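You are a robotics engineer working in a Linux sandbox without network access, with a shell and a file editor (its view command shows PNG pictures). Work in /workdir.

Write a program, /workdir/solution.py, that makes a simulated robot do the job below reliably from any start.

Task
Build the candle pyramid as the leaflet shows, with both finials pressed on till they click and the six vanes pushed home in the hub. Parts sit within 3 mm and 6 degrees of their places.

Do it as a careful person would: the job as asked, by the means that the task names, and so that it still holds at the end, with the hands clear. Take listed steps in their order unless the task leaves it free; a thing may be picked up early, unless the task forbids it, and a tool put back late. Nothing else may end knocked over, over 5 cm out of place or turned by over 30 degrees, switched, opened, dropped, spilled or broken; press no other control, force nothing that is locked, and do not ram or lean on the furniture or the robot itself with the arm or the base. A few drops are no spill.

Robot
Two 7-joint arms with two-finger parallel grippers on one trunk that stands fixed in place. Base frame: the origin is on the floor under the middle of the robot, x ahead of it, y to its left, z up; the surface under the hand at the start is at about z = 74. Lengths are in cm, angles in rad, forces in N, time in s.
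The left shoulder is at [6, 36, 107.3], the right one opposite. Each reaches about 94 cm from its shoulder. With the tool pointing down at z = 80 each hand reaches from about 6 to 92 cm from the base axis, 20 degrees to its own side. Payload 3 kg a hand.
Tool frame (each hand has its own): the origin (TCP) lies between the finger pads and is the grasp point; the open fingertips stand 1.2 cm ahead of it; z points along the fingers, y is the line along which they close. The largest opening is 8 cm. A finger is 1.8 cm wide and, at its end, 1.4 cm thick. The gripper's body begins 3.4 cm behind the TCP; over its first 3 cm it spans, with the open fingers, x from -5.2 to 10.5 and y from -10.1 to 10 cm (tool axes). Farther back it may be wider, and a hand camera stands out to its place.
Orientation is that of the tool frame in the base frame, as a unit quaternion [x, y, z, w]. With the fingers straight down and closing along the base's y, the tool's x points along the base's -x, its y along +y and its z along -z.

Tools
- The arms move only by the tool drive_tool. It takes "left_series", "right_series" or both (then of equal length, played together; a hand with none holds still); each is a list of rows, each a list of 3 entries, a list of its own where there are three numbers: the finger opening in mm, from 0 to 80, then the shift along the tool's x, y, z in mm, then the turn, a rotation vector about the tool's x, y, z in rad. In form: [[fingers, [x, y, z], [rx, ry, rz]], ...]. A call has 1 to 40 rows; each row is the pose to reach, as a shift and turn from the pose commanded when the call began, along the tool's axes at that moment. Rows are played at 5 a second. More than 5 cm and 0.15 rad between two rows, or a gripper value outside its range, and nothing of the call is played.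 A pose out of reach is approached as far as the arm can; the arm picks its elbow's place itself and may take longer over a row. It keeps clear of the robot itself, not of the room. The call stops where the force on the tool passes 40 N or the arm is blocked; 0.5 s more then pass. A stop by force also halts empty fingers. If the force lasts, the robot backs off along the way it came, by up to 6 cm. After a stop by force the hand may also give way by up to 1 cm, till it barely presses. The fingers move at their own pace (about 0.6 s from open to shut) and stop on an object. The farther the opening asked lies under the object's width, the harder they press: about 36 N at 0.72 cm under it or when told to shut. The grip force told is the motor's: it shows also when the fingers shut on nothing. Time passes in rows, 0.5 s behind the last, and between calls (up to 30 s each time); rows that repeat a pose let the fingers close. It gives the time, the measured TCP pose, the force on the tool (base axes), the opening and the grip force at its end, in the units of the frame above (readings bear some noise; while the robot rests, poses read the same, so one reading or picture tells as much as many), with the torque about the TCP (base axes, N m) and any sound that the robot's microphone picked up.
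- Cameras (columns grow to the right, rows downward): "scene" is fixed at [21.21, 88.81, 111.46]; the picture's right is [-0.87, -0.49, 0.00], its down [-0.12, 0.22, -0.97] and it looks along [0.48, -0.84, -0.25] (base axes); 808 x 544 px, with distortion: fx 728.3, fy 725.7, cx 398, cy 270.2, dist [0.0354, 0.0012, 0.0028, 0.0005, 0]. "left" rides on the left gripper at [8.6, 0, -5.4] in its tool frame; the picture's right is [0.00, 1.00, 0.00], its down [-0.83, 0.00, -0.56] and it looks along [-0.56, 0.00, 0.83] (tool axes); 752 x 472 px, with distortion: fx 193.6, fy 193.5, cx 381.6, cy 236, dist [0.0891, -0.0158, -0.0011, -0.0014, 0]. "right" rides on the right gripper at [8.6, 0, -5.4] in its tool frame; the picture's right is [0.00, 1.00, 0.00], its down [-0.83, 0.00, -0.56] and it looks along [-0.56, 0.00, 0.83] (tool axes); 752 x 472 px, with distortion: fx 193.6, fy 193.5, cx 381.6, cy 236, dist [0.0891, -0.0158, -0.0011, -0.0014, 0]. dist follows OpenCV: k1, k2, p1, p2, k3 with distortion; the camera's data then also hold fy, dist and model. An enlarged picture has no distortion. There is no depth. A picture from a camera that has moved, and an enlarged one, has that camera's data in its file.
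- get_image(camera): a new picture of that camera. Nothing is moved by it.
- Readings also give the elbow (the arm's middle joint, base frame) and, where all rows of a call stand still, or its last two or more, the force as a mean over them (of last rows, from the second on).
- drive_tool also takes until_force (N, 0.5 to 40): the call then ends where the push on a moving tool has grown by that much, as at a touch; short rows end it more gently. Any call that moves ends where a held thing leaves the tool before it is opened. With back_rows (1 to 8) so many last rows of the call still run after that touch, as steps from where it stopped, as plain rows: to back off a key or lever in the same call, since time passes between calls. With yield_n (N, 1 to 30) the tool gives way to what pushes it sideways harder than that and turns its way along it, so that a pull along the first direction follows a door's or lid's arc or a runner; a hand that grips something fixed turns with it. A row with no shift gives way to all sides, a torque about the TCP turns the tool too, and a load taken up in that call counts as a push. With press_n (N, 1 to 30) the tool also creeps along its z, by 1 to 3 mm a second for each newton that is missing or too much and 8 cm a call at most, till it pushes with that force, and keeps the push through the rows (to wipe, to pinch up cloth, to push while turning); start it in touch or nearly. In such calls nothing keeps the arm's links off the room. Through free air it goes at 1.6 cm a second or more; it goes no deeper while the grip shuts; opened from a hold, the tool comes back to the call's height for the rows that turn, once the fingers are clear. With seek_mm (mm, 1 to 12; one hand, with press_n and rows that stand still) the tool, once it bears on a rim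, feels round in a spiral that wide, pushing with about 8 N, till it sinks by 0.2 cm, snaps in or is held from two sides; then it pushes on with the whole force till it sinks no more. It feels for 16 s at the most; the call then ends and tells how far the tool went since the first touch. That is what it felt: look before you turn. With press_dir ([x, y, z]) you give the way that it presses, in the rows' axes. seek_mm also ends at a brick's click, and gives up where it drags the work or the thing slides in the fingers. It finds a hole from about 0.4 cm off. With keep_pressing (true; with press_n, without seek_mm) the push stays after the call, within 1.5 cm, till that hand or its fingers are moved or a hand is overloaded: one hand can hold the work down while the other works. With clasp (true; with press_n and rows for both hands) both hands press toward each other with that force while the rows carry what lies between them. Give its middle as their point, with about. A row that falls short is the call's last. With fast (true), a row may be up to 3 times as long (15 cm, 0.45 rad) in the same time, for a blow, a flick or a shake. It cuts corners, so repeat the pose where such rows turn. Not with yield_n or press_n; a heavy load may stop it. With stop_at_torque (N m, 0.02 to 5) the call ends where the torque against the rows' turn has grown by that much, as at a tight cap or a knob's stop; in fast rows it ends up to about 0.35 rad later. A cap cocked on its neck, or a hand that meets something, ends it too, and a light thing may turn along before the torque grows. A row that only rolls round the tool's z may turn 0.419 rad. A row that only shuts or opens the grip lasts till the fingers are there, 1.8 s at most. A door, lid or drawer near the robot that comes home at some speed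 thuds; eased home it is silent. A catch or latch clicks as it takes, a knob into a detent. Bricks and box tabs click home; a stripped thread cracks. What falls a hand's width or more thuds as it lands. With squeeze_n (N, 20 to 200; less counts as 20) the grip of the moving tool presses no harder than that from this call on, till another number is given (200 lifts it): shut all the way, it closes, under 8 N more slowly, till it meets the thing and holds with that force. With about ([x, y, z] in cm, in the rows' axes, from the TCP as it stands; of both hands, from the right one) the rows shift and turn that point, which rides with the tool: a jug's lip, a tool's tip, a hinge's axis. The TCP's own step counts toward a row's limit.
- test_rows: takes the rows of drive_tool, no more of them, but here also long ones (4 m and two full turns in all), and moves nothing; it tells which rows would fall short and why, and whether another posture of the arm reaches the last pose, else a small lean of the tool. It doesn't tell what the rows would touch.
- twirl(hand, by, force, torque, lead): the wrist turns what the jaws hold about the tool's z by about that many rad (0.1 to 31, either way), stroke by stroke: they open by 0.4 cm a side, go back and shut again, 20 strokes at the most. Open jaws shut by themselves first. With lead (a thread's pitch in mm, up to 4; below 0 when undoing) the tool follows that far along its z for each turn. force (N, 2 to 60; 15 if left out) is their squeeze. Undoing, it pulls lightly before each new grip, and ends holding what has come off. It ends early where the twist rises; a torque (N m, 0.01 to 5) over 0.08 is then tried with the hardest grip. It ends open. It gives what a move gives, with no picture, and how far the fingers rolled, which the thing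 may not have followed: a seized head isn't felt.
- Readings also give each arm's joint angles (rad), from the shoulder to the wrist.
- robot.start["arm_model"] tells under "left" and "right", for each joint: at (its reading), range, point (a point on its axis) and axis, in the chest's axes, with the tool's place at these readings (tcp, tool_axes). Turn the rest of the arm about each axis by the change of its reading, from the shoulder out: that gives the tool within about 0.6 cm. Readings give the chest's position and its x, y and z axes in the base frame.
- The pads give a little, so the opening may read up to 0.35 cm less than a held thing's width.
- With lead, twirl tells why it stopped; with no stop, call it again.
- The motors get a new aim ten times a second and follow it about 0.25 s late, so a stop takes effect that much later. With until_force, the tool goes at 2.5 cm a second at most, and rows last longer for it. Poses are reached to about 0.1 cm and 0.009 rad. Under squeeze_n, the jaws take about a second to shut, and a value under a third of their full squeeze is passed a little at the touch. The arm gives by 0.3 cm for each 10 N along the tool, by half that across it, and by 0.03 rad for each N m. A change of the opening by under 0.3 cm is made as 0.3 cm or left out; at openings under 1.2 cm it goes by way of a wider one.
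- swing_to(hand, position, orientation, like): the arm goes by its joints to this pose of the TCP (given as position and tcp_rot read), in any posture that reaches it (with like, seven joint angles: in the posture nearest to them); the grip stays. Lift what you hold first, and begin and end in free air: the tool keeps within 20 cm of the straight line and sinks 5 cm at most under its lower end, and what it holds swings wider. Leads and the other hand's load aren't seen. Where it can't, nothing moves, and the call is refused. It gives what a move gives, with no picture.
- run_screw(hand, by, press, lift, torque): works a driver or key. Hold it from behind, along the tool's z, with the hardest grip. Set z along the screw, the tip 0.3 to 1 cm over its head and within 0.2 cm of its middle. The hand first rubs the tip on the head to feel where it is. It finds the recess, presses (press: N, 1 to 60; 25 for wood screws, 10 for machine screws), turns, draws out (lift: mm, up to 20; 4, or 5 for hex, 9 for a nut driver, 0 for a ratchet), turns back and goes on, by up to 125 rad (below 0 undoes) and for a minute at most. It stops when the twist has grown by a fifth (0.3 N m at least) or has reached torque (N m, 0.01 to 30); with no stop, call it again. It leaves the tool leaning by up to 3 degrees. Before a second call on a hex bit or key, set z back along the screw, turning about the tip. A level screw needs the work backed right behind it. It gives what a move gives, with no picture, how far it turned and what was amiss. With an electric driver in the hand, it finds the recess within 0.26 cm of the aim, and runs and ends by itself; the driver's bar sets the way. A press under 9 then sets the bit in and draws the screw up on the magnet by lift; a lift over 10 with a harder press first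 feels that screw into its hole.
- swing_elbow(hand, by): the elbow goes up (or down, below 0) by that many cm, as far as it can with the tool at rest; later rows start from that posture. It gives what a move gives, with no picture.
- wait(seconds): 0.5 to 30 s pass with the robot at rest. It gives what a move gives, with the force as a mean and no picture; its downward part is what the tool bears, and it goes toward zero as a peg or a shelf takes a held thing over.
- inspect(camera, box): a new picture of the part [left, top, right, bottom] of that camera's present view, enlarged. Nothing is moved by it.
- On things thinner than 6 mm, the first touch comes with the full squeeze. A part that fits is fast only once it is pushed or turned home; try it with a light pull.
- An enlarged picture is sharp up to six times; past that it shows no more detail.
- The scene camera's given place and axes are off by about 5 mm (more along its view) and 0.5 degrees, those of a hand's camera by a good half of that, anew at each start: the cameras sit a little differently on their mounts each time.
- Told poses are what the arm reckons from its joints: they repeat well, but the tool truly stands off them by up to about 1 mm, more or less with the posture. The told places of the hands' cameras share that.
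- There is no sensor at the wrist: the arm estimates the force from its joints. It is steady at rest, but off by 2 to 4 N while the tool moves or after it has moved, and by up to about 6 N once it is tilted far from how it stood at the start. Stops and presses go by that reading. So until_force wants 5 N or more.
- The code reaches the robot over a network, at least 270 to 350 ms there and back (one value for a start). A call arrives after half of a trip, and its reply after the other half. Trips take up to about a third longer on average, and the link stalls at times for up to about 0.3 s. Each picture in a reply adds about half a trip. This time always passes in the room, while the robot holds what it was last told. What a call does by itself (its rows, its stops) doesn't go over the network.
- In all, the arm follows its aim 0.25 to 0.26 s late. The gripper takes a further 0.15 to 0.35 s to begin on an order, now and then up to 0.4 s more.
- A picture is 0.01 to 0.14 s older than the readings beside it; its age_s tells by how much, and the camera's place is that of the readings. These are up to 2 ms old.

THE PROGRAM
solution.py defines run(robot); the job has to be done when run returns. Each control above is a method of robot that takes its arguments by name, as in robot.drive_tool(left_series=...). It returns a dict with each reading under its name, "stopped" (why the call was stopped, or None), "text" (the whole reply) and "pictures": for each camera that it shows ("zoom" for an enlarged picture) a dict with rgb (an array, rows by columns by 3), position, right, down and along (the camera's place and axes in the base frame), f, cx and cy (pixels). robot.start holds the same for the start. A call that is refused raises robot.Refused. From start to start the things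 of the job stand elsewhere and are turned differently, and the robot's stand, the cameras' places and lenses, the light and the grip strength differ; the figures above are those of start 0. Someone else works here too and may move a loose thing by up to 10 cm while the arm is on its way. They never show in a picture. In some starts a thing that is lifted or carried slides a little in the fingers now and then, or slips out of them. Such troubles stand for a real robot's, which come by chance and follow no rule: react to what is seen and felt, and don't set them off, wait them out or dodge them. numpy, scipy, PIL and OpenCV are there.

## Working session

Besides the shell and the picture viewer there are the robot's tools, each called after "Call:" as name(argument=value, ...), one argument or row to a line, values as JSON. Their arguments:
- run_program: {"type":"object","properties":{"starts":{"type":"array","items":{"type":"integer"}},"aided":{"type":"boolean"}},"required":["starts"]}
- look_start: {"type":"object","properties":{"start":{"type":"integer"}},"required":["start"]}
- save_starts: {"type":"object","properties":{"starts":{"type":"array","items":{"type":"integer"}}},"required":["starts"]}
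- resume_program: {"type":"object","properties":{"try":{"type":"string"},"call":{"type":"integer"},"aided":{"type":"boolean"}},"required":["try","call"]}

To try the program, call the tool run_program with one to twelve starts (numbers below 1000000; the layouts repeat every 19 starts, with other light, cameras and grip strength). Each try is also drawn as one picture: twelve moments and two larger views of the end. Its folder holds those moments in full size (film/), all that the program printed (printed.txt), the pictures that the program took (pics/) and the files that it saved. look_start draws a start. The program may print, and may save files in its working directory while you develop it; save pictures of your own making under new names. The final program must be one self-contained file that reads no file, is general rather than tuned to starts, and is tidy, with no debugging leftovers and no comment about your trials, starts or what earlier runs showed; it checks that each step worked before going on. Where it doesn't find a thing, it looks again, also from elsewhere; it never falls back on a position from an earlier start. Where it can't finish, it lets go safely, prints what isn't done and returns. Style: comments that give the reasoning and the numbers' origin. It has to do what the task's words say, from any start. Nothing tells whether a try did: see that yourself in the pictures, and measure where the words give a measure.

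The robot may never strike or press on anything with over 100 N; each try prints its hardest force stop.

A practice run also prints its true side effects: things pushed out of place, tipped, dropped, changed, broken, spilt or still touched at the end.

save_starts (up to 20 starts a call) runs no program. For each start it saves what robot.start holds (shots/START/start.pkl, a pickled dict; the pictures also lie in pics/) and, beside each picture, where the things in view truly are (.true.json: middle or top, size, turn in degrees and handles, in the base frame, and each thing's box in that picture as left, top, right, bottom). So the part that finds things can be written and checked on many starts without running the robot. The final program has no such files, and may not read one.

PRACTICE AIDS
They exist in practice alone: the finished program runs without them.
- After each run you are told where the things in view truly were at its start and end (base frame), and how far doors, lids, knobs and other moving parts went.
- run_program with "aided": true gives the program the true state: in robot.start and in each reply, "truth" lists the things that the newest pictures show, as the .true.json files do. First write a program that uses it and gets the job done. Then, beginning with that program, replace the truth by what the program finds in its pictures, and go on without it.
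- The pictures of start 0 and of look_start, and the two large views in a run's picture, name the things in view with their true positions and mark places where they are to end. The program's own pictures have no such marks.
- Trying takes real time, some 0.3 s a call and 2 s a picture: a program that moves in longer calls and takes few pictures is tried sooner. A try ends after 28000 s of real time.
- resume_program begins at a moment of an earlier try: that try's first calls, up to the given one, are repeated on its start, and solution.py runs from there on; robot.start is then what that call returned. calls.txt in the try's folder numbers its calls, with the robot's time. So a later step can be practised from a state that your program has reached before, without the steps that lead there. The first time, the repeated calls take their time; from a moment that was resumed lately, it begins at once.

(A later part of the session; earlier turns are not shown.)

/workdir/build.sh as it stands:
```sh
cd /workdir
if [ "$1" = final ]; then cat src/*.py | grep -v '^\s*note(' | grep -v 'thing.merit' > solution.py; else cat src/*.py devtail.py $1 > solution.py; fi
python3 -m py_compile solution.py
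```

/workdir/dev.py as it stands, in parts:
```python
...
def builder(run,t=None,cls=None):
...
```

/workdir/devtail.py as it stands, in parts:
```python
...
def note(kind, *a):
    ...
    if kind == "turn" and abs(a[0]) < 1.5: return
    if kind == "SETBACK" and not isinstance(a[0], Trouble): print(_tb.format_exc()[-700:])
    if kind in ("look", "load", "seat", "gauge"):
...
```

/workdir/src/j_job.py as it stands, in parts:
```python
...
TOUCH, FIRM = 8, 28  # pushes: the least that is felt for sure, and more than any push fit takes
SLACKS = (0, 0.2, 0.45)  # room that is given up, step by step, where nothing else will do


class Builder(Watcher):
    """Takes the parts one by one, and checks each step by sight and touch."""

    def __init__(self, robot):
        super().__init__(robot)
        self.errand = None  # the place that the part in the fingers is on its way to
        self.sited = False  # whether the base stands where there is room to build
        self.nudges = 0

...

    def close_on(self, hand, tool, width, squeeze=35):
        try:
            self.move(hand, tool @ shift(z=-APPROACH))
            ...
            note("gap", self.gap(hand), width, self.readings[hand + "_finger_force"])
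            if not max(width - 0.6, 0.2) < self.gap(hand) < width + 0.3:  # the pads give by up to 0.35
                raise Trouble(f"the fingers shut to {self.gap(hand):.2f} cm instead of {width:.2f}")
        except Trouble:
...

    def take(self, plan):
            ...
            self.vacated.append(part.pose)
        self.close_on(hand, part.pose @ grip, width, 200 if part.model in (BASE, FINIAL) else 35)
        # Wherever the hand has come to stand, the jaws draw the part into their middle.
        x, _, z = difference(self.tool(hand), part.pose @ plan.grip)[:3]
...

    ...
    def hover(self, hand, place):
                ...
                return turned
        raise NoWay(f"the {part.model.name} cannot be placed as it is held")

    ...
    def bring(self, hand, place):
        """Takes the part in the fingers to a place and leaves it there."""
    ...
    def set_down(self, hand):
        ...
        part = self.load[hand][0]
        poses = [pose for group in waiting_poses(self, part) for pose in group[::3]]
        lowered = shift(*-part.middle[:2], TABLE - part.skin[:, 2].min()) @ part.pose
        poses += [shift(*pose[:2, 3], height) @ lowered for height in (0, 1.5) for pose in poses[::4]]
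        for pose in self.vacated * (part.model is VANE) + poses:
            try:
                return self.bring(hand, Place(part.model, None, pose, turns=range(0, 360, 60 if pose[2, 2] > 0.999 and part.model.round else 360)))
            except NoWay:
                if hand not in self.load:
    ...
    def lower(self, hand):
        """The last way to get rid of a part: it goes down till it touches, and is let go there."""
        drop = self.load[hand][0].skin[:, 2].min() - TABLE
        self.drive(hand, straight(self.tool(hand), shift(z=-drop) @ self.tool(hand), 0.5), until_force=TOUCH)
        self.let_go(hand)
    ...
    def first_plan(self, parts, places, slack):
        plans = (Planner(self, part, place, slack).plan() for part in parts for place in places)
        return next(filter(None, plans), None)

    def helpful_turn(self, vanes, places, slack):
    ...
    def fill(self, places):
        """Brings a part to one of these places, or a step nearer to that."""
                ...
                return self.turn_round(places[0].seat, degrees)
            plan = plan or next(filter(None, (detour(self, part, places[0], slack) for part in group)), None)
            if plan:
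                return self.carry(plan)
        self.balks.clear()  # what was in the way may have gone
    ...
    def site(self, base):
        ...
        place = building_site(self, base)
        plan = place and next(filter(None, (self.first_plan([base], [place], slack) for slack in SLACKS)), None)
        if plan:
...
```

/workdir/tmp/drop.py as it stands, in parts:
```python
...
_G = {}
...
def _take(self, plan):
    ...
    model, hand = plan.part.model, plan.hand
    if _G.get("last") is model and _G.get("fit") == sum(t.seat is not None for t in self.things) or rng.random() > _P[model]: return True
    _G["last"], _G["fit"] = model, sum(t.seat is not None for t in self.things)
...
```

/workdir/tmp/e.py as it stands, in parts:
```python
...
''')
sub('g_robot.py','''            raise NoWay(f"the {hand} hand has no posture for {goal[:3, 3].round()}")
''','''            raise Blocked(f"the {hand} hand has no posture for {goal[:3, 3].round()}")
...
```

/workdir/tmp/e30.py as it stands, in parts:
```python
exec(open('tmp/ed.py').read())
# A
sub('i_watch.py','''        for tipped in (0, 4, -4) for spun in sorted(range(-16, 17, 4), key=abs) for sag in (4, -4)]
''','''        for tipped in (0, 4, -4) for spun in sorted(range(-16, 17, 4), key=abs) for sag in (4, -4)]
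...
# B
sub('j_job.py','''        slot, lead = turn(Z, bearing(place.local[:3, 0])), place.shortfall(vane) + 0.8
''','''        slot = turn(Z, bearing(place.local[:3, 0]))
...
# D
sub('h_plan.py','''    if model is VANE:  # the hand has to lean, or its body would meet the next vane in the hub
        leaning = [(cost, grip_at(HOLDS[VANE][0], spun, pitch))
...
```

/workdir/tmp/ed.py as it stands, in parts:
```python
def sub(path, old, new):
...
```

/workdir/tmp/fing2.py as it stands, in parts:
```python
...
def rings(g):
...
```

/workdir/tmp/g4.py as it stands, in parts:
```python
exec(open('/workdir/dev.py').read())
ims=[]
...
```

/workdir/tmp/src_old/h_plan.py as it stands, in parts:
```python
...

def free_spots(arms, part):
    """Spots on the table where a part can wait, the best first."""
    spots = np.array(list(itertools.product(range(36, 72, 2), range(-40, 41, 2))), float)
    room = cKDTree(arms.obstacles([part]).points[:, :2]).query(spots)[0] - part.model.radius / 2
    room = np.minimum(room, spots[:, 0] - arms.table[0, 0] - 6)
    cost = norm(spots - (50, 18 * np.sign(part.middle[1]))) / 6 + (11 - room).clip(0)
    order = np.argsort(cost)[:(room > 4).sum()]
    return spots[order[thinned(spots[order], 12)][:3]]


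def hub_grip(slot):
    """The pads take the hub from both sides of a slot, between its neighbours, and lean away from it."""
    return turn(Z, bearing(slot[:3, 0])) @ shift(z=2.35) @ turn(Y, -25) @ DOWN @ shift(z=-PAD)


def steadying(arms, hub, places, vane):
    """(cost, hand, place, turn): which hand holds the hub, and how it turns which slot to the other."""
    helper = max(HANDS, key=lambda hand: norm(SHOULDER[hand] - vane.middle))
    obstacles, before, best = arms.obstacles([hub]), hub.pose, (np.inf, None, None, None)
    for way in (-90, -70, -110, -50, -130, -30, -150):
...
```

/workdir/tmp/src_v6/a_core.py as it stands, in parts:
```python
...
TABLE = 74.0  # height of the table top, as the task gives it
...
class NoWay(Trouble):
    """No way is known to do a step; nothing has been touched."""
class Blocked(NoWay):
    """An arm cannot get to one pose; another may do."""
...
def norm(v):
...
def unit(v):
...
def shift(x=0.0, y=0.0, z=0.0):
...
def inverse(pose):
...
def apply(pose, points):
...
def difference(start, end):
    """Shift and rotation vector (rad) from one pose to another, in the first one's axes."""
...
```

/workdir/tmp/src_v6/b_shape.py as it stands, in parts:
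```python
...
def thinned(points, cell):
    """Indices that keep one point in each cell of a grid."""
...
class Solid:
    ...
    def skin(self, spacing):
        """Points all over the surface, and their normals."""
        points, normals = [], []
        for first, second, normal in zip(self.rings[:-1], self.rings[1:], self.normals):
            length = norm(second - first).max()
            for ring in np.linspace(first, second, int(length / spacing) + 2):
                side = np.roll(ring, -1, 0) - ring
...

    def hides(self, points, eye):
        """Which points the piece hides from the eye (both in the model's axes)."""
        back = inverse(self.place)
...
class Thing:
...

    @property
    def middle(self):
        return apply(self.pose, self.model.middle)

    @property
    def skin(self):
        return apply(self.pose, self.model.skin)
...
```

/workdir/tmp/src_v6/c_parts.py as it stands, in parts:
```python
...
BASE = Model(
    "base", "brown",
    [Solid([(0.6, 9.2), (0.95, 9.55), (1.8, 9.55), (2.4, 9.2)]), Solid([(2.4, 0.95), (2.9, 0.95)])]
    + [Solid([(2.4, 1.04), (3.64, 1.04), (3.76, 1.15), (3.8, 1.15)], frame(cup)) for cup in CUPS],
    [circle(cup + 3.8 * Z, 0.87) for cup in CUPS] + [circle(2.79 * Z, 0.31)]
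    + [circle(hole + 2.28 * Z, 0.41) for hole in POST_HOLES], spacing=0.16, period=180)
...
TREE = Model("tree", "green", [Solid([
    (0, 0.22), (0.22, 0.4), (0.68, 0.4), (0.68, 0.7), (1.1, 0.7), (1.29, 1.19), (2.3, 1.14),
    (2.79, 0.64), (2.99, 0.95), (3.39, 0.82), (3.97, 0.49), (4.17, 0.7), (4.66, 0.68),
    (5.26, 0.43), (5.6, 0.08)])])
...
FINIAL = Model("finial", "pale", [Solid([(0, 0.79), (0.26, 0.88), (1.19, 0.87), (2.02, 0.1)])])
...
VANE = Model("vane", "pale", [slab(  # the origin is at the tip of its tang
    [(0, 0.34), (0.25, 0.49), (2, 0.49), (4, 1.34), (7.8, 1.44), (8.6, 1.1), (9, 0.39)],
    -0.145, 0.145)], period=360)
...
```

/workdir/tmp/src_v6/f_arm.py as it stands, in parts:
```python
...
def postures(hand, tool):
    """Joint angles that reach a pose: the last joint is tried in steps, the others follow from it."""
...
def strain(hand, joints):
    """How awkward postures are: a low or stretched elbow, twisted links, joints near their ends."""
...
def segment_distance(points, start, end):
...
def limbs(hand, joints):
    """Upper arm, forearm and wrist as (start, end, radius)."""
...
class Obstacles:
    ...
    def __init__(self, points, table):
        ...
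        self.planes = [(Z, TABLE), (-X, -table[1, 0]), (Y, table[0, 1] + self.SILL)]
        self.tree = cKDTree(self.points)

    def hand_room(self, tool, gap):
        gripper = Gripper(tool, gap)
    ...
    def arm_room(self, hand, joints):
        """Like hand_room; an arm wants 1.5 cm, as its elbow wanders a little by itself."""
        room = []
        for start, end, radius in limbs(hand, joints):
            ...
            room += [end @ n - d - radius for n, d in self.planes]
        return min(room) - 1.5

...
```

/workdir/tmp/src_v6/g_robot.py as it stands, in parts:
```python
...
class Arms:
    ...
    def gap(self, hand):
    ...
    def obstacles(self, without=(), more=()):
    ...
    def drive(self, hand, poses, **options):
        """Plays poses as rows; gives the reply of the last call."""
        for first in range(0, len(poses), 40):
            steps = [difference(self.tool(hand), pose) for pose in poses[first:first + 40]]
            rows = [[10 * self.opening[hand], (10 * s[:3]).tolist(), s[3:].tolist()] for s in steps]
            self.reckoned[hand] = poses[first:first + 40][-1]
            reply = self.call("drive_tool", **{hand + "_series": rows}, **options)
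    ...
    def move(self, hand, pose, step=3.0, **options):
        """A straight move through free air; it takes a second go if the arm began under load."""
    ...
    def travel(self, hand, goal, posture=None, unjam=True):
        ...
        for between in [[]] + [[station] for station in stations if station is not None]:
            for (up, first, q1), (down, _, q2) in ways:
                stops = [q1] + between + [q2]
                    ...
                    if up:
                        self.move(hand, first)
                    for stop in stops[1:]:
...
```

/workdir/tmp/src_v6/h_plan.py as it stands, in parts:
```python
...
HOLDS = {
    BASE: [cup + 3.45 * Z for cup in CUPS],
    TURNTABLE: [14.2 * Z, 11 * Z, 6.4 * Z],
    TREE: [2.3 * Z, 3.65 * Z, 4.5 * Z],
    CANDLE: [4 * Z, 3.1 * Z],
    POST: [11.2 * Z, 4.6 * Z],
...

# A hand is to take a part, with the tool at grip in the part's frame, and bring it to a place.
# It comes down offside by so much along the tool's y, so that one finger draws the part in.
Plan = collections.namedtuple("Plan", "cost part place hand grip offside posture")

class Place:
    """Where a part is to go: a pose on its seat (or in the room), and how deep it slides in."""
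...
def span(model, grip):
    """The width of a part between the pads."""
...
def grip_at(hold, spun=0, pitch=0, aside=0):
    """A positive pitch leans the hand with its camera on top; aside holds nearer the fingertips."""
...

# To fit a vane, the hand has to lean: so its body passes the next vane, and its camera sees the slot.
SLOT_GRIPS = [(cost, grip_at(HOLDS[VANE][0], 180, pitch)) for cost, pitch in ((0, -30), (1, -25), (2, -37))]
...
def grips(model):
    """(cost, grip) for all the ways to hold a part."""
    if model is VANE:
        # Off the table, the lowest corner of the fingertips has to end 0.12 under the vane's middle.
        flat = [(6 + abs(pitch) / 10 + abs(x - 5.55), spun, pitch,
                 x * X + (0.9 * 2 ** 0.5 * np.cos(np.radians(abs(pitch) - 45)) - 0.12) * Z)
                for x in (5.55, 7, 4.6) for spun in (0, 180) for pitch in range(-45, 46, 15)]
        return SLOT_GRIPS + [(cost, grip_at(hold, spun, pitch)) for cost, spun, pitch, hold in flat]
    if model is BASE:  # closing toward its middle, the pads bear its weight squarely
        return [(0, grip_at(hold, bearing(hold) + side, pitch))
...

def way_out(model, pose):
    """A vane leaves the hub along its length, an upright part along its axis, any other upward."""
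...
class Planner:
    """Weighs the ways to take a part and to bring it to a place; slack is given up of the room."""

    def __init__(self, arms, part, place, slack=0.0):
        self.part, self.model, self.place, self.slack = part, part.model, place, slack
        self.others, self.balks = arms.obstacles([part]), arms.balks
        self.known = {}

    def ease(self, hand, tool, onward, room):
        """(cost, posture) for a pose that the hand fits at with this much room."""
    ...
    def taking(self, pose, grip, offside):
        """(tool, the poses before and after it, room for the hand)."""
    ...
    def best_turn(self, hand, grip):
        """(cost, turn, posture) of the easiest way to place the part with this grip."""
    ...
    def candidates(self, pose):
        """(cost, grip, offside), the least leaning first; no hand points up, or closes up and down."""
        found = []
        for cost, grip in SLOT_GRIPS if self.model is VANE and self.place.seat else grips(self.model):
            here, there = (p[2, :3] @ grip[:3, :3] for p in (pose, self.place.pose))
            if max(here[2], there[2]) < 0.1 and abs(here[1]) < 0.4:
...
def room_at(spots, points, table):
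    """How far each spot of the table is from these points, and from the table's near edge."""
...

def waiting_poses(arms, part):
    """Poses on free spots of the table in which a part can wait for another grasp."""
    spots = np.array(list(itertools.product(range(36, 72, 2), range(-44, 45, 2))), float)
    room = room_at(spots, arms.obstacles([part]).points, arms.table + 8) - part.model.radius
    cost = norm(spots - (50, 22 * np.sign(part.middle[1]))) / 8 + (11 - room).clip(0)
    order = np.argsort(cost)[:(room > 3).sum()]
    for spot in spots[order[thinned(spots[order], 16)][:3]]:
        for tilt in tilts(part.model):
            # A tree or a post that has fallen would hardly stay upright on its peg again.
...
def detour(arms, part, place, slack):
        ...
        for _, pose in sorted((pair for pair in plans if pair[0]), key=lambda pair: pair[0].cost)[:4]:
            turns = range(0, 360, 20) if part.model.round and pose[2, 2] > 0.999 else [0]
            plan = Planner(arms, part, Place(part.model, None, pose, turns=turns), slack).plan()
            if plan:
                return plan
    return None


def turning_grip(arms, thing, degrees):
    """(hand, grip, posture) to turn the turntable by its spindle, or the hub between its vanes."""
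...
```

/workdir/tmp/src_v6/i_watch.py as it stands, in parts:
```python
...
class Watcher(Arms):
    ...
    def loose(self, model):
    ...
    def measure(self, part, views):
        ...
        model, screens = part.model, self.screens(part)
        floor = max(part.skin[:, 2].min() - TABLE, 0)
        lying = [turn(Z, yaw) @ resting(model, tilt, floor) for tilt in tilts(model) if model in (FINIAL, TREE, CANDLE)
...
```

View /workdir/tmp/m.jpg

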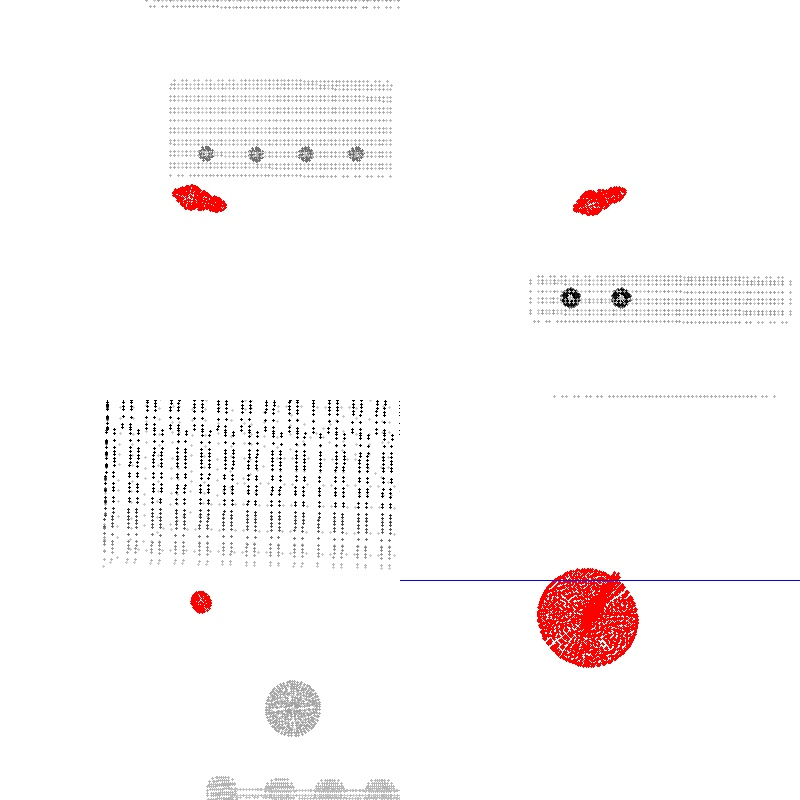

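```bash
cd /workdir; export OMP_NUM_THREADS=1; cat > tmp/e31.py <<'E'
exec(open('tmp/ed.py').read())
sub('h_plan.py','''# To fit a vane, the hand''','''def tip_depth(pitch):
    """How far the lowest corner of a leaning hand's fingertips lies under the middle of its pads."""
    return 0.9 * (np.cos(np.radians(pitch)) + abs(np.sin(np.radians(pitch))))


# To fit a vane, the hand''')
sub('h_plan.py','''        # Off the table, the lowest corner of the fingertips has to end 0.12 under the vane's middle.
        flat = [(6 + abs(pitch) / 10 + abs(x - 5.55), spun, pitch,
                 x * X + (0.9 * 2 ** 0.5 * np.cos(np.radians(abs(pitch) - 45)) - 0.12) * Z)
                for x in (5.55, 7, 4.6) for spun in (0, 180) for pitch in range(-45, 46, 15)]
        return SLOT_GRIPS + [(cost, grip_at(hold, spun, pitch)) for cost, spun, pitch, hold in flat]
''','''        return SLOT_GRIPS + [  # where it lies flat, the fingertips can only just get under its middle
            (6 + abs(pitch) / 10 + abs(x - 5.55), grip_at((x, 0, tip_depth(pitch) - 0.12), spun, pitch))
            for x in (5.55, 7, 4.6) for spun in (0, 180) for pitch in range(-45, 46, 15)]
''')
sub('h_plan.py','''def way_out(model, pose):''','''def rough_grips(part):
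    """(cost, grip) from all sides, the narrowest first: the part turns between the pads as they shut."""
    model, found = part.model, []
    floor = part.bottom + (0.03 if model is VANE else 0.15)
    for x, y, z in apply(part.pose, [model.middle] + HOLDS[model][:2]):
        for yaw, pitch in itertools.product(range(0, 360, 15), range(-60, 61, 15)):
            grip = inverse(part.pose) @ grip_at((x, y, max(z, floor + tip_depth(pitch))), yaw, pitch)
            found.append((2 * span(model, grip), grip))
    return [(cost, grip) for cost, grip in found if 1 < cost < 14]


def way_out(model, pose):''')
sub('h_plan.py','''    def __init__(self, arms, part, place, slack=0.0):
        self.part, self.model, self.place, self.slack = part, part.model, place, slack
''','''    def __init__(self, arms, part, place, slack=0.0):
        self.part, self.model, self.place, self.slack = part, part.model, place, slack
        self.grips = SLOT_GRIPS if part.model is VANE and place.seat else grips(part.model)
''')
sub('h_plan.py','''        for cost, grip in SLOT_GRIPS if self.model is VANE and self.place.seat else grips(self.model):
''','''        for cost, grip in self.grips:
''')
sub('h_plan.py','''def waiting_poses(arms, part):
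    """Poses on free spots of the table in which a part can wait for another grasp."""
    spots = np.array(list(itertools.product(range(36, 72, 2), range(-44, 45, 2))), float)
    room = room_at(spots, arms.obstacles([part]).points, arms.table + 8) - part.model.radius
    cost = norm(spots - (50, 22 * np.sign(part.middle[1]))) / 8 + (11 - room).clip(0)
    order = np.argsort(cost)[:(room > 3).sum()]
    for spot in spots[order[thinned(spots[order], 16)][:3]]:
        for tilt''','''def free_spots(arms, part):
    """Up to three spots of the table with room for a part and a hand, the handiest first."""
    spots = np.array(list(itertools.product(range(36, 72, 2), range(-44, 45, 2))), float)
    room = room_at(spots, arms.obstacles([part]).points, arms.table + 8) - part.model.radius
    cost = norm(spots - (50, 22 * np.sign(part.middle[1]))) / 8 + (11 - room).clip(0)
    order = np.argsort(cost)[:(room > 3).sum()]
    return spots[order[thinned(spots[order], 16)][:3]]


def as_it_is(part, spot, height=0.0):
    """A place over a spot of the table for a part that keeps its tilt."""
    pose = shift(*(spot - part.middle[:2]), TABLE + height - part.bottom) @ part.pose
    return Place(part.model, None, pose, turns=range(0, 360, 30))


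def waiting_poses(arms, part):
    """Poses on free spots of the table in which a part can wait for another grasp."""
    for spot in free_spots(arms, part):
        for tilt''')
sub('h_plan.py','''def turning_grip(''','''def haul(arms, part, slack):
    """A plan to get a part out of a corner by any grip at all; how it then lies is left to be seen."""
    for spot in free_spots(arms, part):
        if norm(spot - part.middle[:2]) < 5:  # it has as much room already as it can get
            break
        planner = Planner(arms, part, as_it_is(part, spot), slack)
        planner.grips = rough_grips(part)
        if plan := planner.plan():
            return plan
    return None


def turning_grip(''')
sub('b_shape.py','''    def hides(self, points, eye):
        ray = unit(points - eye)''','''    @property
    def bottom(self):
        return apply(self.pose, self.model.points)[:, 2].min()

    def hides(self, points, eye):
        ray = unit(points - eye)''')
sub('i_watch.py','max(part.skin[:, 2].min() - TABLE, 0)','max(part.bottom - TABLE, 0)')
sub('j_job.py','''        drop = self.load[hand][0].skin[:, 2].min() - TABLE
''','''        drop = self.load[hand][0].bottom - TABLE
''')
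sub('j_job.py','''        poses = [pose for group in waiting_poses(self, part) for pose in group[::3]]
        lowered = shift(*-part.middle[:2], TABLE - part.skin[:, 2].min()) @ part.pose
        poses += [shift(*pose[:2, 3], height) @ lowered for height in (0, 1.5) for pose in poses[::4]]
        for pose in self.vacated * (part.model is VANE) + poses:
            try:
                return self.bring(hand, Place(part.model, None, pose, turns=range(0, 360, 60 if pose[2, 2] > 0.999 and part.model.round else 360)))
''','''        poses = [pose for group in waiting_poses(self, part) for pose in group[::3]]
        places = [resting_place(part.model, pose) for pose in self.vacated * (part.model is VANE) + poses]
        places += [as_it_is(part, spot, height) for height in (0, 1.5) for spot in free_spots(self, part)]
        for place in places:
            try:
                return self.bring(hand, place)
''')
sub('h_plan.py','''            turns = range(0, 360, 20) if part.model.round and pose[2, 2] > 0.999 else [0]
            plan = Planner(arms, part, Place(part.model, None, pose, turns=turns), slack).plan()
            if plan:
                return plan
''','''            if plan := Planner(arms, part, resting_place(part.model, pose), slack).plan():
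                return plan
''')
sub('h_plan.py','''def as_it_is(''','''def resting_place(model, pose):
    """A place on the table; a round part that stands upright there may be turned in any way."""
    return Place(model, None, pose, turns=range(0, 360, 20) if model.round and pose[2, 2] > 0.999 else [0])


def as_it_is(''')
sub('j_job.py','''            plan = plan or next(filter(None, (detour(self, part, places[0], slack) for part in group)), None)
            if plan:
''','''            plan = plan or first(detour(self, part, places[0], slack) for part in group)
            if not plan and slack and not lying:
                plan = first(haul(self, part, slack) for part in parts)
            if plan:
''')
sub('j_job.py','''        plans = (Planner(self, part, place, slack).plan() for part in parts for place in places)
        return next(filter(None, plans), None)
''','''        return first(Planner(self, part, place, slack).plan() for part in parts for place in places)
''')
sub('j_job.py','''place and next(filter(None, (self.first_plan([base], [place], slack) for slack in SLACKS)), None)''','''place and first(self.first_plan([base], [place], slack) for slack in SLACKS)''')
sub('j_job.py','''class Builder(Watcher):''','''def first(plans):
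    return next(filter(None, plans), None)


class Builder(Watcher):''')
sub('j_job.py','''    def close_on(self, hand, tool, width, squeeze=35):
        try:''','''    def close_on(self, hand, tool, width, squeeze=35, give=0.6):
        """Takes hold; the opening may then be less than the width by give, of which the pads make 0.35."""
        try:''')
sub('j_job.py','''            if not max(width - 0.6, 0.2) < self.gap(hand) < width + 0.3:  # the pads give by up to 0.35
''','''            if not max(width - give, 0.2) < self.gap(hand) < width + 0.3:
''')
sub('j_job.py','''        self.close_on(hand, part.pose @ grip, width, 200 if part.model in (BASE, FINIAL) else 35)
''','''        # A part that is only to be laid down elsewhere may well turn between the pads.
        give = 0.6 if plan.place.seat or part.model is BASE else width
        self.close_on(hand, part.pose @ grip, width, 200 if part.model in (BASE, FINIAL) else 35, give)
''')
sub('j_job.py','''        raise NoWay(f"the {part.model.name} cannot be placed as it is held")''','''        self.errand = None
        raise Blocked(f"the {part.model.name} cannot be placed as it is held")''')
sub('g_robot.py','''for (up, first, q1), (down, _, q2) in ways:''','''for (up, risen, q1), (down, _, q2) in ways:''')
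sub('g_robot.py','''self.move(hand, first)''','''self.move(hand, risen)''')
E
python3 tmp/e31.py; python3 --version; bash build.sh; cat > tmp/g5.py <<'E'
exec(open('/workdir/dev.py').read())
class P(Builder):
    def carry(s,plan):
        tool=plan.part.pose@plan.grip
        print('plan',plan.part.model.name,plan.hand,round(plan.cost,1),'seat' if plan.place.seat else plan.place.pose[:3,3].round(1),'z',tool[:3,2].round(2),'y',tool[:3,1].round(2),'w',round(span(plan.part.model,plan.grip),2),'axis',plan.part.pose[:3,2].round(2), 'room',round(s.obstacles([plan.part]).hand_room(tool,span(plan.part.model,plan.grip)+.7),2))
        s.balks.append(tool)
    def turn_round(s,*a): print('turn',a[1])
for run in sys.argv[1:]:
    b=builder(run,None,P); b.balks=[]
    for k in range(3):
        t0=time.time()
        try: b.fill(b.next_places())
        except NoWay as e: print(e); break
        finally: print('   ',run,round(time.time()-t0))
E
python3 tmp/g5.py 030_start20 030_start22 030_start26 029_start33
```

```text
Python 3.13.15
plan tree left 16.7 [52.7 24.6 75.7] z [-0.  0. -1.] y [ 0.26 -0.97  0.  ] w 4.54 axis [-0.26 -0.94 -0.23] room -0.14
    030_start20 16
plan tree left 16.8 [52.7 24.6 75.7] z [ 0.43  0.25 -0.87] y [ 0.5  -0.87  0.  ] w 3.23 axis [-0.26 -0.94 -0.23] room -0.19
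    030_start20 16
plan tree left 17.4 [52.7 24.6 75.7] z [ 0.25  0.07 -0.97] y [-0.26  0.97 -0.  ] w 4.33 axis [-0.26 -0.94 -0.23] room -0.19
    030_start20 15
no hand can bring a tree to its place
    030_start22 179
plan finial right 15.7 [ 51.3 -28.4  75.4] z [ 0.48  0.13 -0.87] y [-0.26  0.97 -0.  ] w 1.97 axis [ 0.68  0.35 -0.64] room -0.04
    030_start26 16
plan finial right 15.8 [ 51.3 -28.4  75.4] z [ 0.48  0.13 -0.87] y [ 0.26 -0.97  0.  ] w 1.97 axis [ 0.68  0.35 -0.64] room -0.04
    030_start26 15
plan finial right 17.6 [ 51.3 -28.4  75.4] z [ 0.48 -0.13 -0.87] y [-0.26 -0.97 -0.  ] w 2.39 axis [ 0.68  0.35 -0.64] room -0.04
    030_start26 13
plan vane right 16.3 [ 58.7 -33.   75.4] z [-0.51  0.08 -0.86] y [ 0.24  0.97 -0.05] w 2.8 axis [ 0.28 -0.02  0.96] room 0.51
    029_start33 3
plan vane right 19.8 [ 58.7 -33.   75.4] z [-0.51  0.08 -0.86] y [-0.24 -0.97  0.05] w 2.87 axis [ 0.28 -0.02  0.96] room 0.12
    029_start33 2
plan vane right 19.9 [ 58.7 -33.   75.4] z [-0.7   0.14 -0.7 ] y [ 0.24  0.97 -0.05] w 2.73 axis [ 0.28 -0.02  0.96] room 0.11
    029_start33 2
```

```bash
cd /workdir; export OMP_NUM_THREADS=1; cat > tmp/g6.py <<'E'
exec(open('/workdir/dev.py').read())
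b=builder('030_start22'); b.balks=[]
part=b.loose(TREE)[0]; print(part.middle, free_spots(b,part))
for spot in free_spots(b,part)[:1]:
    pl=Planner(b,part,as_it_is(part,spot),.2); pl.grips=rough_grips(part); c=pl.candidates(part.pose); print(len(pl.grips),len(c))
    n=0
    for cost,grip,off in c:
        tool,onw,room=pl.taking(part.pose,grip,off)
        if room>0:
            n+=1
            if n<8: print(round(cost,1),tool[:3,1].round(2),tool[:3,2].round(2),round(room,2),pl.ease('left',tool,onw,room)[0],pl.best_turn('left',grip)[0])
    print(n)
for slack in SLACKS:
    p=Planner(b,part,Place(TREE,None,part.pose,turns=[0]),slack).plan(); print(slack,p and (p.cost,p.grip[:3,3],(part.pose@p.grip)[:3,1:3].T))
E
python3 tmp/g6.py
```

```text
[83.297 31.897 74.858] [[42. 22.]
 [42. 42.]
 [48. 44.]]
648 648
4.8 [ 0.87  0.5  -0.  ] [-0.13  0.22 -0.97] 0.01 inf 3.2229484250786977
4.8 [-0.87 -0.5   0.  ] [-0.13  0.22 -0.97] 0.01 inf 3.295400181447382
5.5 [-0.97 -0.26  0.  ] [-0.13  0.48 -0.87] 0.01 inf 3.422124584667775
5.5 [ 0.97  0.26 -0.  ] [-0.13  0.48 -0.87] 0.01 inf 3.419595763357835
6.0 [ 0.87  0.5  -0.  ] [-0.13  0.22 -0.97] 0.01 inf 3.1951790521387196
6.0 [-0.87 -0.5   0.  ] [-0.13  0.22 -0.97] 0.01 inf 3.2398975520582303
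6.0 [-0.87 -0.5   0.  ] [-0.13  0.22 -0.97] 0.01 inf 3.232764963655132
144
0 None
0.2 None
0.45 None
```

```bash
cd /workdir; export OMP_NUM_THREADS=1; cat > tmp/g6.py <<'E'
exec(open('/workdir/dev.py').read())
b=builder('030_start22'); b.balks=[]
part=b.loose(TREE)[0]
spot=free_spots(b,part)[0]
pl=Planner(b,part,as_it_is(part,spot),.2); pl.grips=rough_grips(part); c=pl.candidates(part.pose); out=[]
for cost,grip,off in c:
    tool,onw,room=pl.taking(part.pose,grip,off)
    if room>0:
        Q=postures('left',tool)[::6]
        if len(Q):
            r=[pl.others.arm_room('left',q) for q in Q]; q=Q[np.argmax(r)]
            per=[round(segment_distance(pl.others.coarse,s,e).min()-rad,1) for s,e,rad in limbs('left',q)]
            out.append((round(max(r),1),round(cost,1),tool[:3,1].round(2),tool[:3,2].round(2),round(room,2),per,round(strain('left',q),1)))
for o in sorted(out,key=lambda o:-o[0])[:8]: print(*o)
E
python3 tmp/g6.py
```

```text
-1.0 6.0 [ 0.71  0.71 -0.  ] [ 0. -0. -1.] 0.15 [np.float64(28.1), np.float64(0.5), np.float64(2.0)] 3.7
-1.0 9.3 [-0.26 -0.97  0.  ] [-0.  0. -1.] 0.15 [np.float64(28.1), np.float64(0.5), np.float64(2.0)] 5.3
-1.0 11.2 [-0.71  0.71 -0.  ] [ 0.  0. -1.] 0.15 [np.float64(28.1), np.float64(0.5), np.float64(2.0)] 3.6
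-1.0 11.2 [ 0.71 -0.71  0.  ] [-0. -0. -1.] 0.15 [np.float64(28.2), np.float64(0.5), np.float64(2.0)] 3.6
-1.0 11.9 [-0. -1.  0.] [-0.  0. -1.] 0.15 [np.float64(28.1), np.float64(0.5), np.float64(2.0)] 3.6
-1.0 12.7 [ 0.5  -0.87  0.  ] [-0. -0. -1.] 0.15 [np.float64(28.2), np.float64(0.5), np.float64(2.0)] 3.6
-1.0 12.8 [ 0.26 -0.97  0.  ] [-0.  0. -1.] 0.15 [np.float64(28.1), np.float64(0.5), np.float64(2.0)] 3.6
-1.1 6.2 [-0.5  -0.87  0.  ] [-0.  0. -1.] 0.15 [np.float64(24.1), np.float64(0.4), np.float64(1.9)] 12.1
```

```bash
cd /workdir; export OMP_NUM_THREADS=1; cat > tmp/e32.py <<'E'
exec(open('tmp/ed.py').read())
sub('f_arm.py','''        self.tree = cKDTree(self.points)
''','''        self.tree = cKDTree(self.points)
        self.leeway = 1.5  # the room that an arm wants, as its elbow wanders a little by itself
''')
sub('f_arm.py','''        """Like hand_room; an arm wants 1.5 cm, as its elbow wanders a little by itself."""
''','')
sub('f_arm.py','return min(room) - 1.5','return min(room) - self.leeway')
sub('h_plan.py','''        self.known = {}
''','''        self.others.leeway -= 4 * slack  # the arm's shape is on the safe side, too
        self.known = {}
''')
sub('h_plan.py','''        for yaw, pitch in itertools.product(range(0, 360, 15), range(-60, 61, 15)):
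            grip = inverse(part.pose) @ grip_at((x, y, max(z, floor + tip_depth(pitch))), yaw, pitch)
            found.append((2 * span(model, grip), grip))
    return [(cost, grip) for cost, grip in found if 1 < cost < 14]
''','''        for yaw, pitch, aside in itertools.product(range(0, 360, 15), range(-60, 61, 20), (0, 0.5, -0.5)):
            tool = grip_at((x, y, max(z, floor + tip_depth(pitch))), yaw, pitch, aside)
            width = span(model, inverse(part.pose) @ tool)
            if 0.5 < width < 7:
                found.append((1.5 * width + 3 * abs(aside), inverse(part.pose) @ tool))
    return found
''')
E
python3 tmp/e32.py; sed -i 's/for k in range(3)/for k in range(2)/' tmp/g5.py; python3 tmp/g5.py 030_start20 030_start22 030_start26
```

```text
plan tree left 14.4 [52.7 24.6 75.7] z [-0.  0. -1.] y [ 0.26 -0.97  0.  ] w 4.54 axis [-0.26 -0.94 -0.23] room -0.14
    030_start20 24
plan tree left 15.5 [52.7 24.6 75.7] z [ 0.33  0.09 -0.94] y [-0.26  0.97 -0.  ] w 4.31 axis [-0.26 -0.94 -0.23] room -0.16
    030_start20 25
plan tree left 16.7 [41.1 24.6 75.7] z [ 0. -0. -1.] y [ 0.71  0.71 -0.  ] w 3.0 axis [ 0.33 -0.92 -0.23] room -0.05
    030_start22 231
plan tree left 18.0 [41.1 24.6 75.7] z [ 0. -0. -1.] y [ 0.87  0.5  -0.  ] w 1.95 axis [ 0.33 -0.92 -0.23] room -0.19
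    030_start22 222
plan finial right 15.7 [ 51.3 -28.4  75.4] z [ 0.64 -0.   -0.77] y [-0. -1.  0.] w 2.18 axis [ 0.68  0.35 -0.64] room -0.04
    030_start26 29
plan finial right 17.7 [ 51.3 -28.4  75.4] z [ 0.56 -0.32 -0.77] y [-0.5  -0.87  0.  ] w 2.51 axis [ 0.68  0.35 -0.64] room -0.04
    030_start26 26
```

```bash
cd /workdir; export OMP_NUM_THREADS=1; cat > tmp/e33.py <<'E'
exec(open('tmp/ed.py').read())
sub('h_plan.py','floor = part.bottom + (0.03','floor = max(part.bottom, TABLE) + (0.03')
sub('h_plan.py','''    for spot in free_spots(arms, part):
        if norm(spot - part.middle[:2]) < 5:  # it has as much room already as it can get
            break
        planner = Planner(arms, part, as_it_is(part, spot), slack)
        planner.grips = rough_grips(part)
        if plan := planner.plan():
            return plan
    return None
''','''    spots = free_spots(arms, part)
    if not len(spots) or norm(spots[0] - part.middle[:2]) < 5:
        return None  # it has all the room already that it can get
    planner = Planner(arms, part, as_it_is(part, spots[0]), slack)
    planner.grips = rough_grips(part)
    return planner.plan()
''')
E
python3 tmp/e33.py; sed -i 's/for k in range(2)/for k in range(1)/' tmp/g5.py; python3 tmp/g5.py 030_start20 030_start22 030_start26; cp tmp/drop.py tmp/dropx.py; python3 mkres.py 030_start20 484
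```

```text
plan tree left 13.7 [52.7 24.6 75.7] z [-0.  0. -1.] y [ 0.26 -0.97  0.  ] w 4.54 axis [-0.26 -0.94 -0.23] room -0.14
    030_start20 22
plan tree left 17.5 [41.1 24.6 75.7] z [ 0. -0. -1.] y [ 0.71  0.71 -0.  ] w 2.27 axis [ 0.33 -0.92 -0.23] room 0.03
    030_start22 70
plan finial right 15.1 [ 51.3 -28.4  75.4] z [ 0.64 -0.   -0.77] y [-0. -1.  0.] w 2.18 axis [ 0.68  0.35 -0.64] room 0.03
    030_start26 28
runs/030_start20/state_484.1.pkl ['220', '484.1', 's', 'swing_to']
```

```bash
cd /workdir; export OMP_NUM_THREADS=1; cat > tmp/e34.py <<'E'
exec(open('tmp/ed.py').read())
sub('h_plan.py','def haul(arms, part, slack):','def haul(arms, part):')
sub('h_plan.py','''    planner = Planner(arms, part, as_it_is(part, spots[0]), slack)
    planner.grips = rough_grips(part)
    return planner.plan()
''','''    place, ways = as_it_is(part, spots[0]), rough_grips(part)
    return first(Planner(arms, part, place, slack, ways).plan() for slack in SLACKS)
''')
sub('h_plan.py','''    def __init__(self, arms, part, place, slack=0.0):
        self.part, self.model, self.place, self.slack = part, part.model, place, slack
        self.grips = SLOT_GRIPS if part.model is VANE and place.seat else grips(part.model)
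''','''    def __init__(self, arms, part, place, slack=0.0, ways=None):
        self.part, self.model, self.place, self.slack = part, part.model, place, slack
        self.grips = ways or (SLOT_GRIPS if part.model is VANE and place.seat else grips(part.model))
''')
sub('j_job.py','''            if not plan and slack and not lying:
                plan = first(haul(self, part, slack) for part in parts)
''','''            if not plan and slack == SLACKS[1] and not lying:
                plan = first(haul(self, part) for part in parts)
''')
sub('j_job.py','''def first(plans):
    return next(filter(None, plans), None)


''','')
sub('j_job.py','''SLACKS = (0, 0.2, 0.45)  # room that is given up, step by step, where nothing else will do
''','')
sub('h_plan.py','''
# A hand is to take a part, with''','''SLACKS = (0, 0.2, 0.45)  # room that is given up, step by step, where nothing else will do

# A hand is to take a part, with''')
sub('h_plan.py','''class Place:''','''def first(plans):
    return next(filter(None, plans), None)


class Place:''')
sub('g_robot.py','''        for first in range(0, len(poses), 40):
            steps = [difference(self.tool(hand), pose) for pose in poses[first:first + 40]]''','''        for batch in (poses[i:i + 40] for i in range(0, len(poses), 40)):
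            steps = [difference(self.tool(hand), pose) for pose in batch]''')
sub('g_robot.py','''poses[first:first + 40][-1]''','''batch[-1]''')
sub('b_shape.py','''        for first, second, normal in zip(self.rings[:-1], self.rings[1:], self.normals):
            length = norm(second - first).max()
            for ring in np.linspace(first, second, int(length / spacing) + 2):''','''        for lower, upper, normal in zip(self.rings[:-1], self.rings[1:], self.normals):
            length = norm(upper - lower).max()
            for ring in np.linspace(lower, upper, int(length / spacing) + 2):''')
sub('/workdir/tmp/drop.py','''    if _G.get("last") is model''','''    if "_ST" in globals() and "last" not in _G: _G["last"], _G["fit"] = model, sum(t.seat is not None for t in self.things)
    if _G.get("last") is model''')
E
python3 tmp/e34.py; python3 tmp/g5.py 030_start20; cat tmp/res.py tmp/drop.py > tmp/x2.py; bash build.sh tmp/x2.py
```

```text
plan tree left 14.0 [52.7 24.6 75.7] z [ 0.33  0.09 -0.94] y [ 0.26 -0.97  0.  ] w 4.37 axis [-0.26 -0.94 -0.23] room 0.03
    030_start20 19
```

Call:
resume_program(
  try="030_start20",
  call=220,
  aided=true,
)

```text
start 20: the program ran to its end; ended at 1908 s after 449 calls; force stops 0; side effects: none; picture: runs/031_start20/film.png
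truly, at the start (base frame, cm): candle pyramid base middle [79.4, 6.4, 75.9], turned -9.0 degrees; pyramid turntable middle [75.3, 49.6, 82.3], turned -24.0 degrees; little green tree middle [60.4, 13.9, 76.8], turned 136.0 degrees; little green tree middle [77.7, 40.0, 76.8], turned -60.0 degrees; little green tree middle [64.2, 46.9, 76.8], turned 73.0 degrees; red candle middle [66.4, 38.0, 77.7], turned -90.0 degrees; red candle middle [66.4, 33.0, 77.7], turned -90.0 degrees; red candle middle [66.4, 28.0, 77.7], turned -90.0 degrees; red candle middle [66.4, 23.0, 77.7], turned -90.0 degrees; pale pyramid post middle [83.5, 35.0, 82.5], turned -90.0 degrees; pale pyramid post middle [83.5, 40.0, 82.5], turned -90.0 degrees; pyramid crossbar middle [81.6, -36.8, 74.7], turned -100.0 degrees; fan hub middle [77.6, -14.6, 75.2], turned -87.0 degrees; fan vane middle [68.3, -13.0, 75.4], turned 0.0 degrees; fan vane middle [68.3, -18.0, 75.4], turned 0.0 degrees; fan vane middle [68.3, -23.0, 75.4], turned 0.0 degrees
truly, at the end (base frame, cm): candle pyramid base middle [49.0, -1.0, 75.9], turned 0.0 degrees; pyramid turntable middle [49.0, -1.0, 83.6], turned -63.0 degrees; little green tree middle [51.8, -2.7, 80.2], turned -16.0 degrees; little green tree middle [49.2, 2.3, 80.2], turned -135.0 degrees; little green tree middle [61.7, 38.7, 75.0], turned -97.0 degrees; red candle middle [66.4, 38.0, 77.7], turned -90.0 degrees; red candle middle [66.4, 33.0, 77.7], turned -90.0 degrees; red candle middle [66.4, 28.0, 77.7], turned -90.0 degrees; red candle middle [66.4, 23.0, 77.7], turned -90.0 degrees; pale pyramid post middle [83.5, 35.0, 82.5], turned -90.0 degrees; pale pyramid post middle [83.5, 40.0, 82.5], turned -90.0 degrees; pyramid crossbar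 middle [81.6, -36.8, 74.7], turned -100.0 degrees; fan hub middle [77.6, -14.6, 75.2], turned -87.0 degrees; fan vane middle [68.3, -13.0, 75.4], turned 0.0 degrees; fan vane middle [68.3, -18.0, 75.4], turned 0.0 degrees; fan vane middle [68.3, -23.0, 75.4], turned 0.0 degrees
(sum(self.robot.start["left_position"]) * 1e3 + self.robot.start["pictures"]["left"]["f"] * 100))))
                                                                                                            ~~~~~~~~~~~~~~~~~~~~~~~~~~~~^^^^^^^^
KeyError: 'left'

Setback: 'left'
                                                       ~~~^^^^^^
  File "solution.py", line 2360, in step
    self.fill(places)
    ~~~~~~~~~^^^^^^^^
  File "solution.py", line 2320, in fill
    return self.carry(plan)
           ~~~~~~~~~~^^^^^^
  File "solution.py", line 2326, in carry
    if self.take(plan):
       ~~~~~~~~~^^^^^^
  File "solution.py", line 2500, in _take
    rng = _G.setdefault("rng", np.random.default_rng(int(abs(sum(self.robot.start["left_position"]) * 1e3 + self.robot.start["pictures"]["left"]["f"] * 100))))
                                                                                                            ~~~~~~~~~~~~~~~~~~~~~~~~~~~~^^^^^^^^
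KeyError: 'left'

Setback: 'left'
                                                       ~~~^^^^^^
  File "solution.py", line 2360, in step
    self.fill(places)
    ~~~~~~~~~^^^^^^^^
  File "solution.py", line 2320, in fill
    return self.carry(plan)
           ~~~~~~~~~~^^^^^^
  File "solution.py", line 2326, in carry
    if self.take(plan):
       ~~~~~~~~~^^^^^^
  File "solution.py", line 2500, in _take
    rng = _G.setdefault("rng", np.random.default_rng(int(abs(sum(self.robot.start["left_position"]) * 1e3 + self.robot.start["pictures"]["left"]["f"] * 100))))
                                                                                                            ~~~~~~~~~~~~~~~~~~~~~~~~~~~~^^^^^^^^
KeyError: 'left'

Setback: 'left'
                                                       ~~~^^^^^^
  File "solution.py", line 2360, in step
    self.fill(places)
    ~~~~~~~~~^^^^^^^^
  File "solution.py", line 2320, in fill
    return self.carry(plan)
           ~~~~~~~~~~^^^^^^
  File "solution.py", line 2326, in carry
    if self.take(plan):
       ~~~~~~~~~^^^^^^
  File "solution.py", line 2500, in _take
    rng = _G.setdefault("rng", np.random.default_rng(int(abs(sum(self.robot.start["left_position"]) * 1e3 + self.robot.start["pictures"]["left"]["f"] * 100))))
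                                                                                                            ~~~~~~~~~~~~~~~~~~~~~~~~~~~~^^^^^^^^
KeyError: 'left'

Not done: 1 x tree, 4 x candle, 2 x post, 1 x crossbar, 2 x finial, 1 x hub, 6 x vane
```

```bash
cd /workdir; sed -i 's/self.robot.start\["pictures"\]\["left"\]\["f"\]/self.lens["left"]["f"]/' tmp/drop.py; sed -i 's/print(_tb.format_exc()\[-700:\])/print(_tb.format_exc()[-300:], file=_LOG)/' devtail.py; cat tmp/res.py tmp/drop.py > tmp/x2.py; bash build.sh tmp/x2.py
```

```text
(no output)
```

Call:
resume_program(
  try="030_start20",
  call=220,
  aided=true,
)

```text
start 20: the program ran to its end; ended at 3550 s after 1327 calls; force stops 0; side effects: none; picture: runs/032_start20/film.png
truly, at the start (base frame, cm): candle pyramid base middle [79.4, 6.4, 75.9], turned -9.0 degrees; pyramid turntable middle [75.3, 49.6, 82.3], turned -24.0 degrees; little green tree middle [60.4, 13.9, 76.8], turned 136.0 degrees; little green tree middle [77.7, 40.0, 76.8], turned -60.0 degrees; little green tree middle [64.2, 46.9, 76.8], turned 73.0 degrees; red candle middle [66.4, 38.0, 77.7], turned -90.0 degrees; red candle middle [66.4, 33.0, 77.7], turned -90.0 degrees; red candle middle [66.4, 28.0, 77.7], turned -90.0 degrees; red candle middle [66.4, 23.0, 77.7], turned -90.0 degrees; pale pyramid post middle [83.5, 35.0, 82.5], turned -90.0 degrees; pale pyramid post middle [83.5, 40.0, 82.5], turned -90.0 degrees; pyramid crossbar middle [81.6, -36.8, 74.7], turned -100.0 degrees; fan hub middle [77.6, -14.6, 75.2], turned -87.0 degrees; fan vane middle [68.3, -13.0, 75.4], turned 0.0 degrees; fan vane middle [68.3, -18.0, 75.4], turned 0.0 degrees; fan vane middle [68.3, -23.0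, 75.4], turned 0.0 degrees
truly, at the end (base frame, cm): candle pyramid base middle [49.0, -1.0, 75.9], turned 0.0 degrees; pyramid turntable middle [49.0, -1.0, 83.6], turned -63.0 degrees; little green tree middle [51.7, -2.8, 80.2], turned -16.0 degrees; little green tree middle [49.1, 2.3, 80.2], turned -135.0 degrees; little green tree middle [46.1, -2.5, 80.2], turned 66.0 degrees; red candle middle [53.8, -6.6, 79.3], turned 31.0 degrees; red candle middle [44.3, -6.7, 79.3], turned -90.0 degrees; red candle middle [44.2, 4.6, 79.3], turned -2.0 degrees; red candle middle [53.7, 4.7, 79.3], turned -70.0 degrees; pale pyramid post middle [56.0, -1.0, 82.2], turned -112.0 degrees; pale pyramid post middle [42.0, -1.1, 82.2], turned -70.0 degrees; pyramid crossbar middle [49.0, -1.0, 87.6], turned -180.0 degrees; fan hub middle [49.0, -1.0, 91.8], turned -117.0 degrees; fan vane middle [52.0, -6.0, 92.1], turned -59.0 degrees; fan vane middle [54.9, -0.9, 91.9], turned 1.0 degrees; fan vane middle [51.8, 4.1, 91.8], turned 61.0 degrees
Setback: the turntable is not where it was
Setback: the finial has slipped out of the fingers
Setback: no vane is to be seen
Setback: no vane is to be seen
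Setback: no vane is to be seen
Setback: no vane is to be seen
Setback: no vane is to be seen
Setback: no vane is to be seen
Setback: no vane is to be seen
Setback: no vane is to be seen
Setback: no vane is to be seen
Setback: no vane is to be seen
Setback: no vane is to be seen
Setback: no vane is to be seen
Setback: no vane is to be seen
Setback: no vane is to be seen
Setback: no vane is to be seen
Not done: 1 x vane
```

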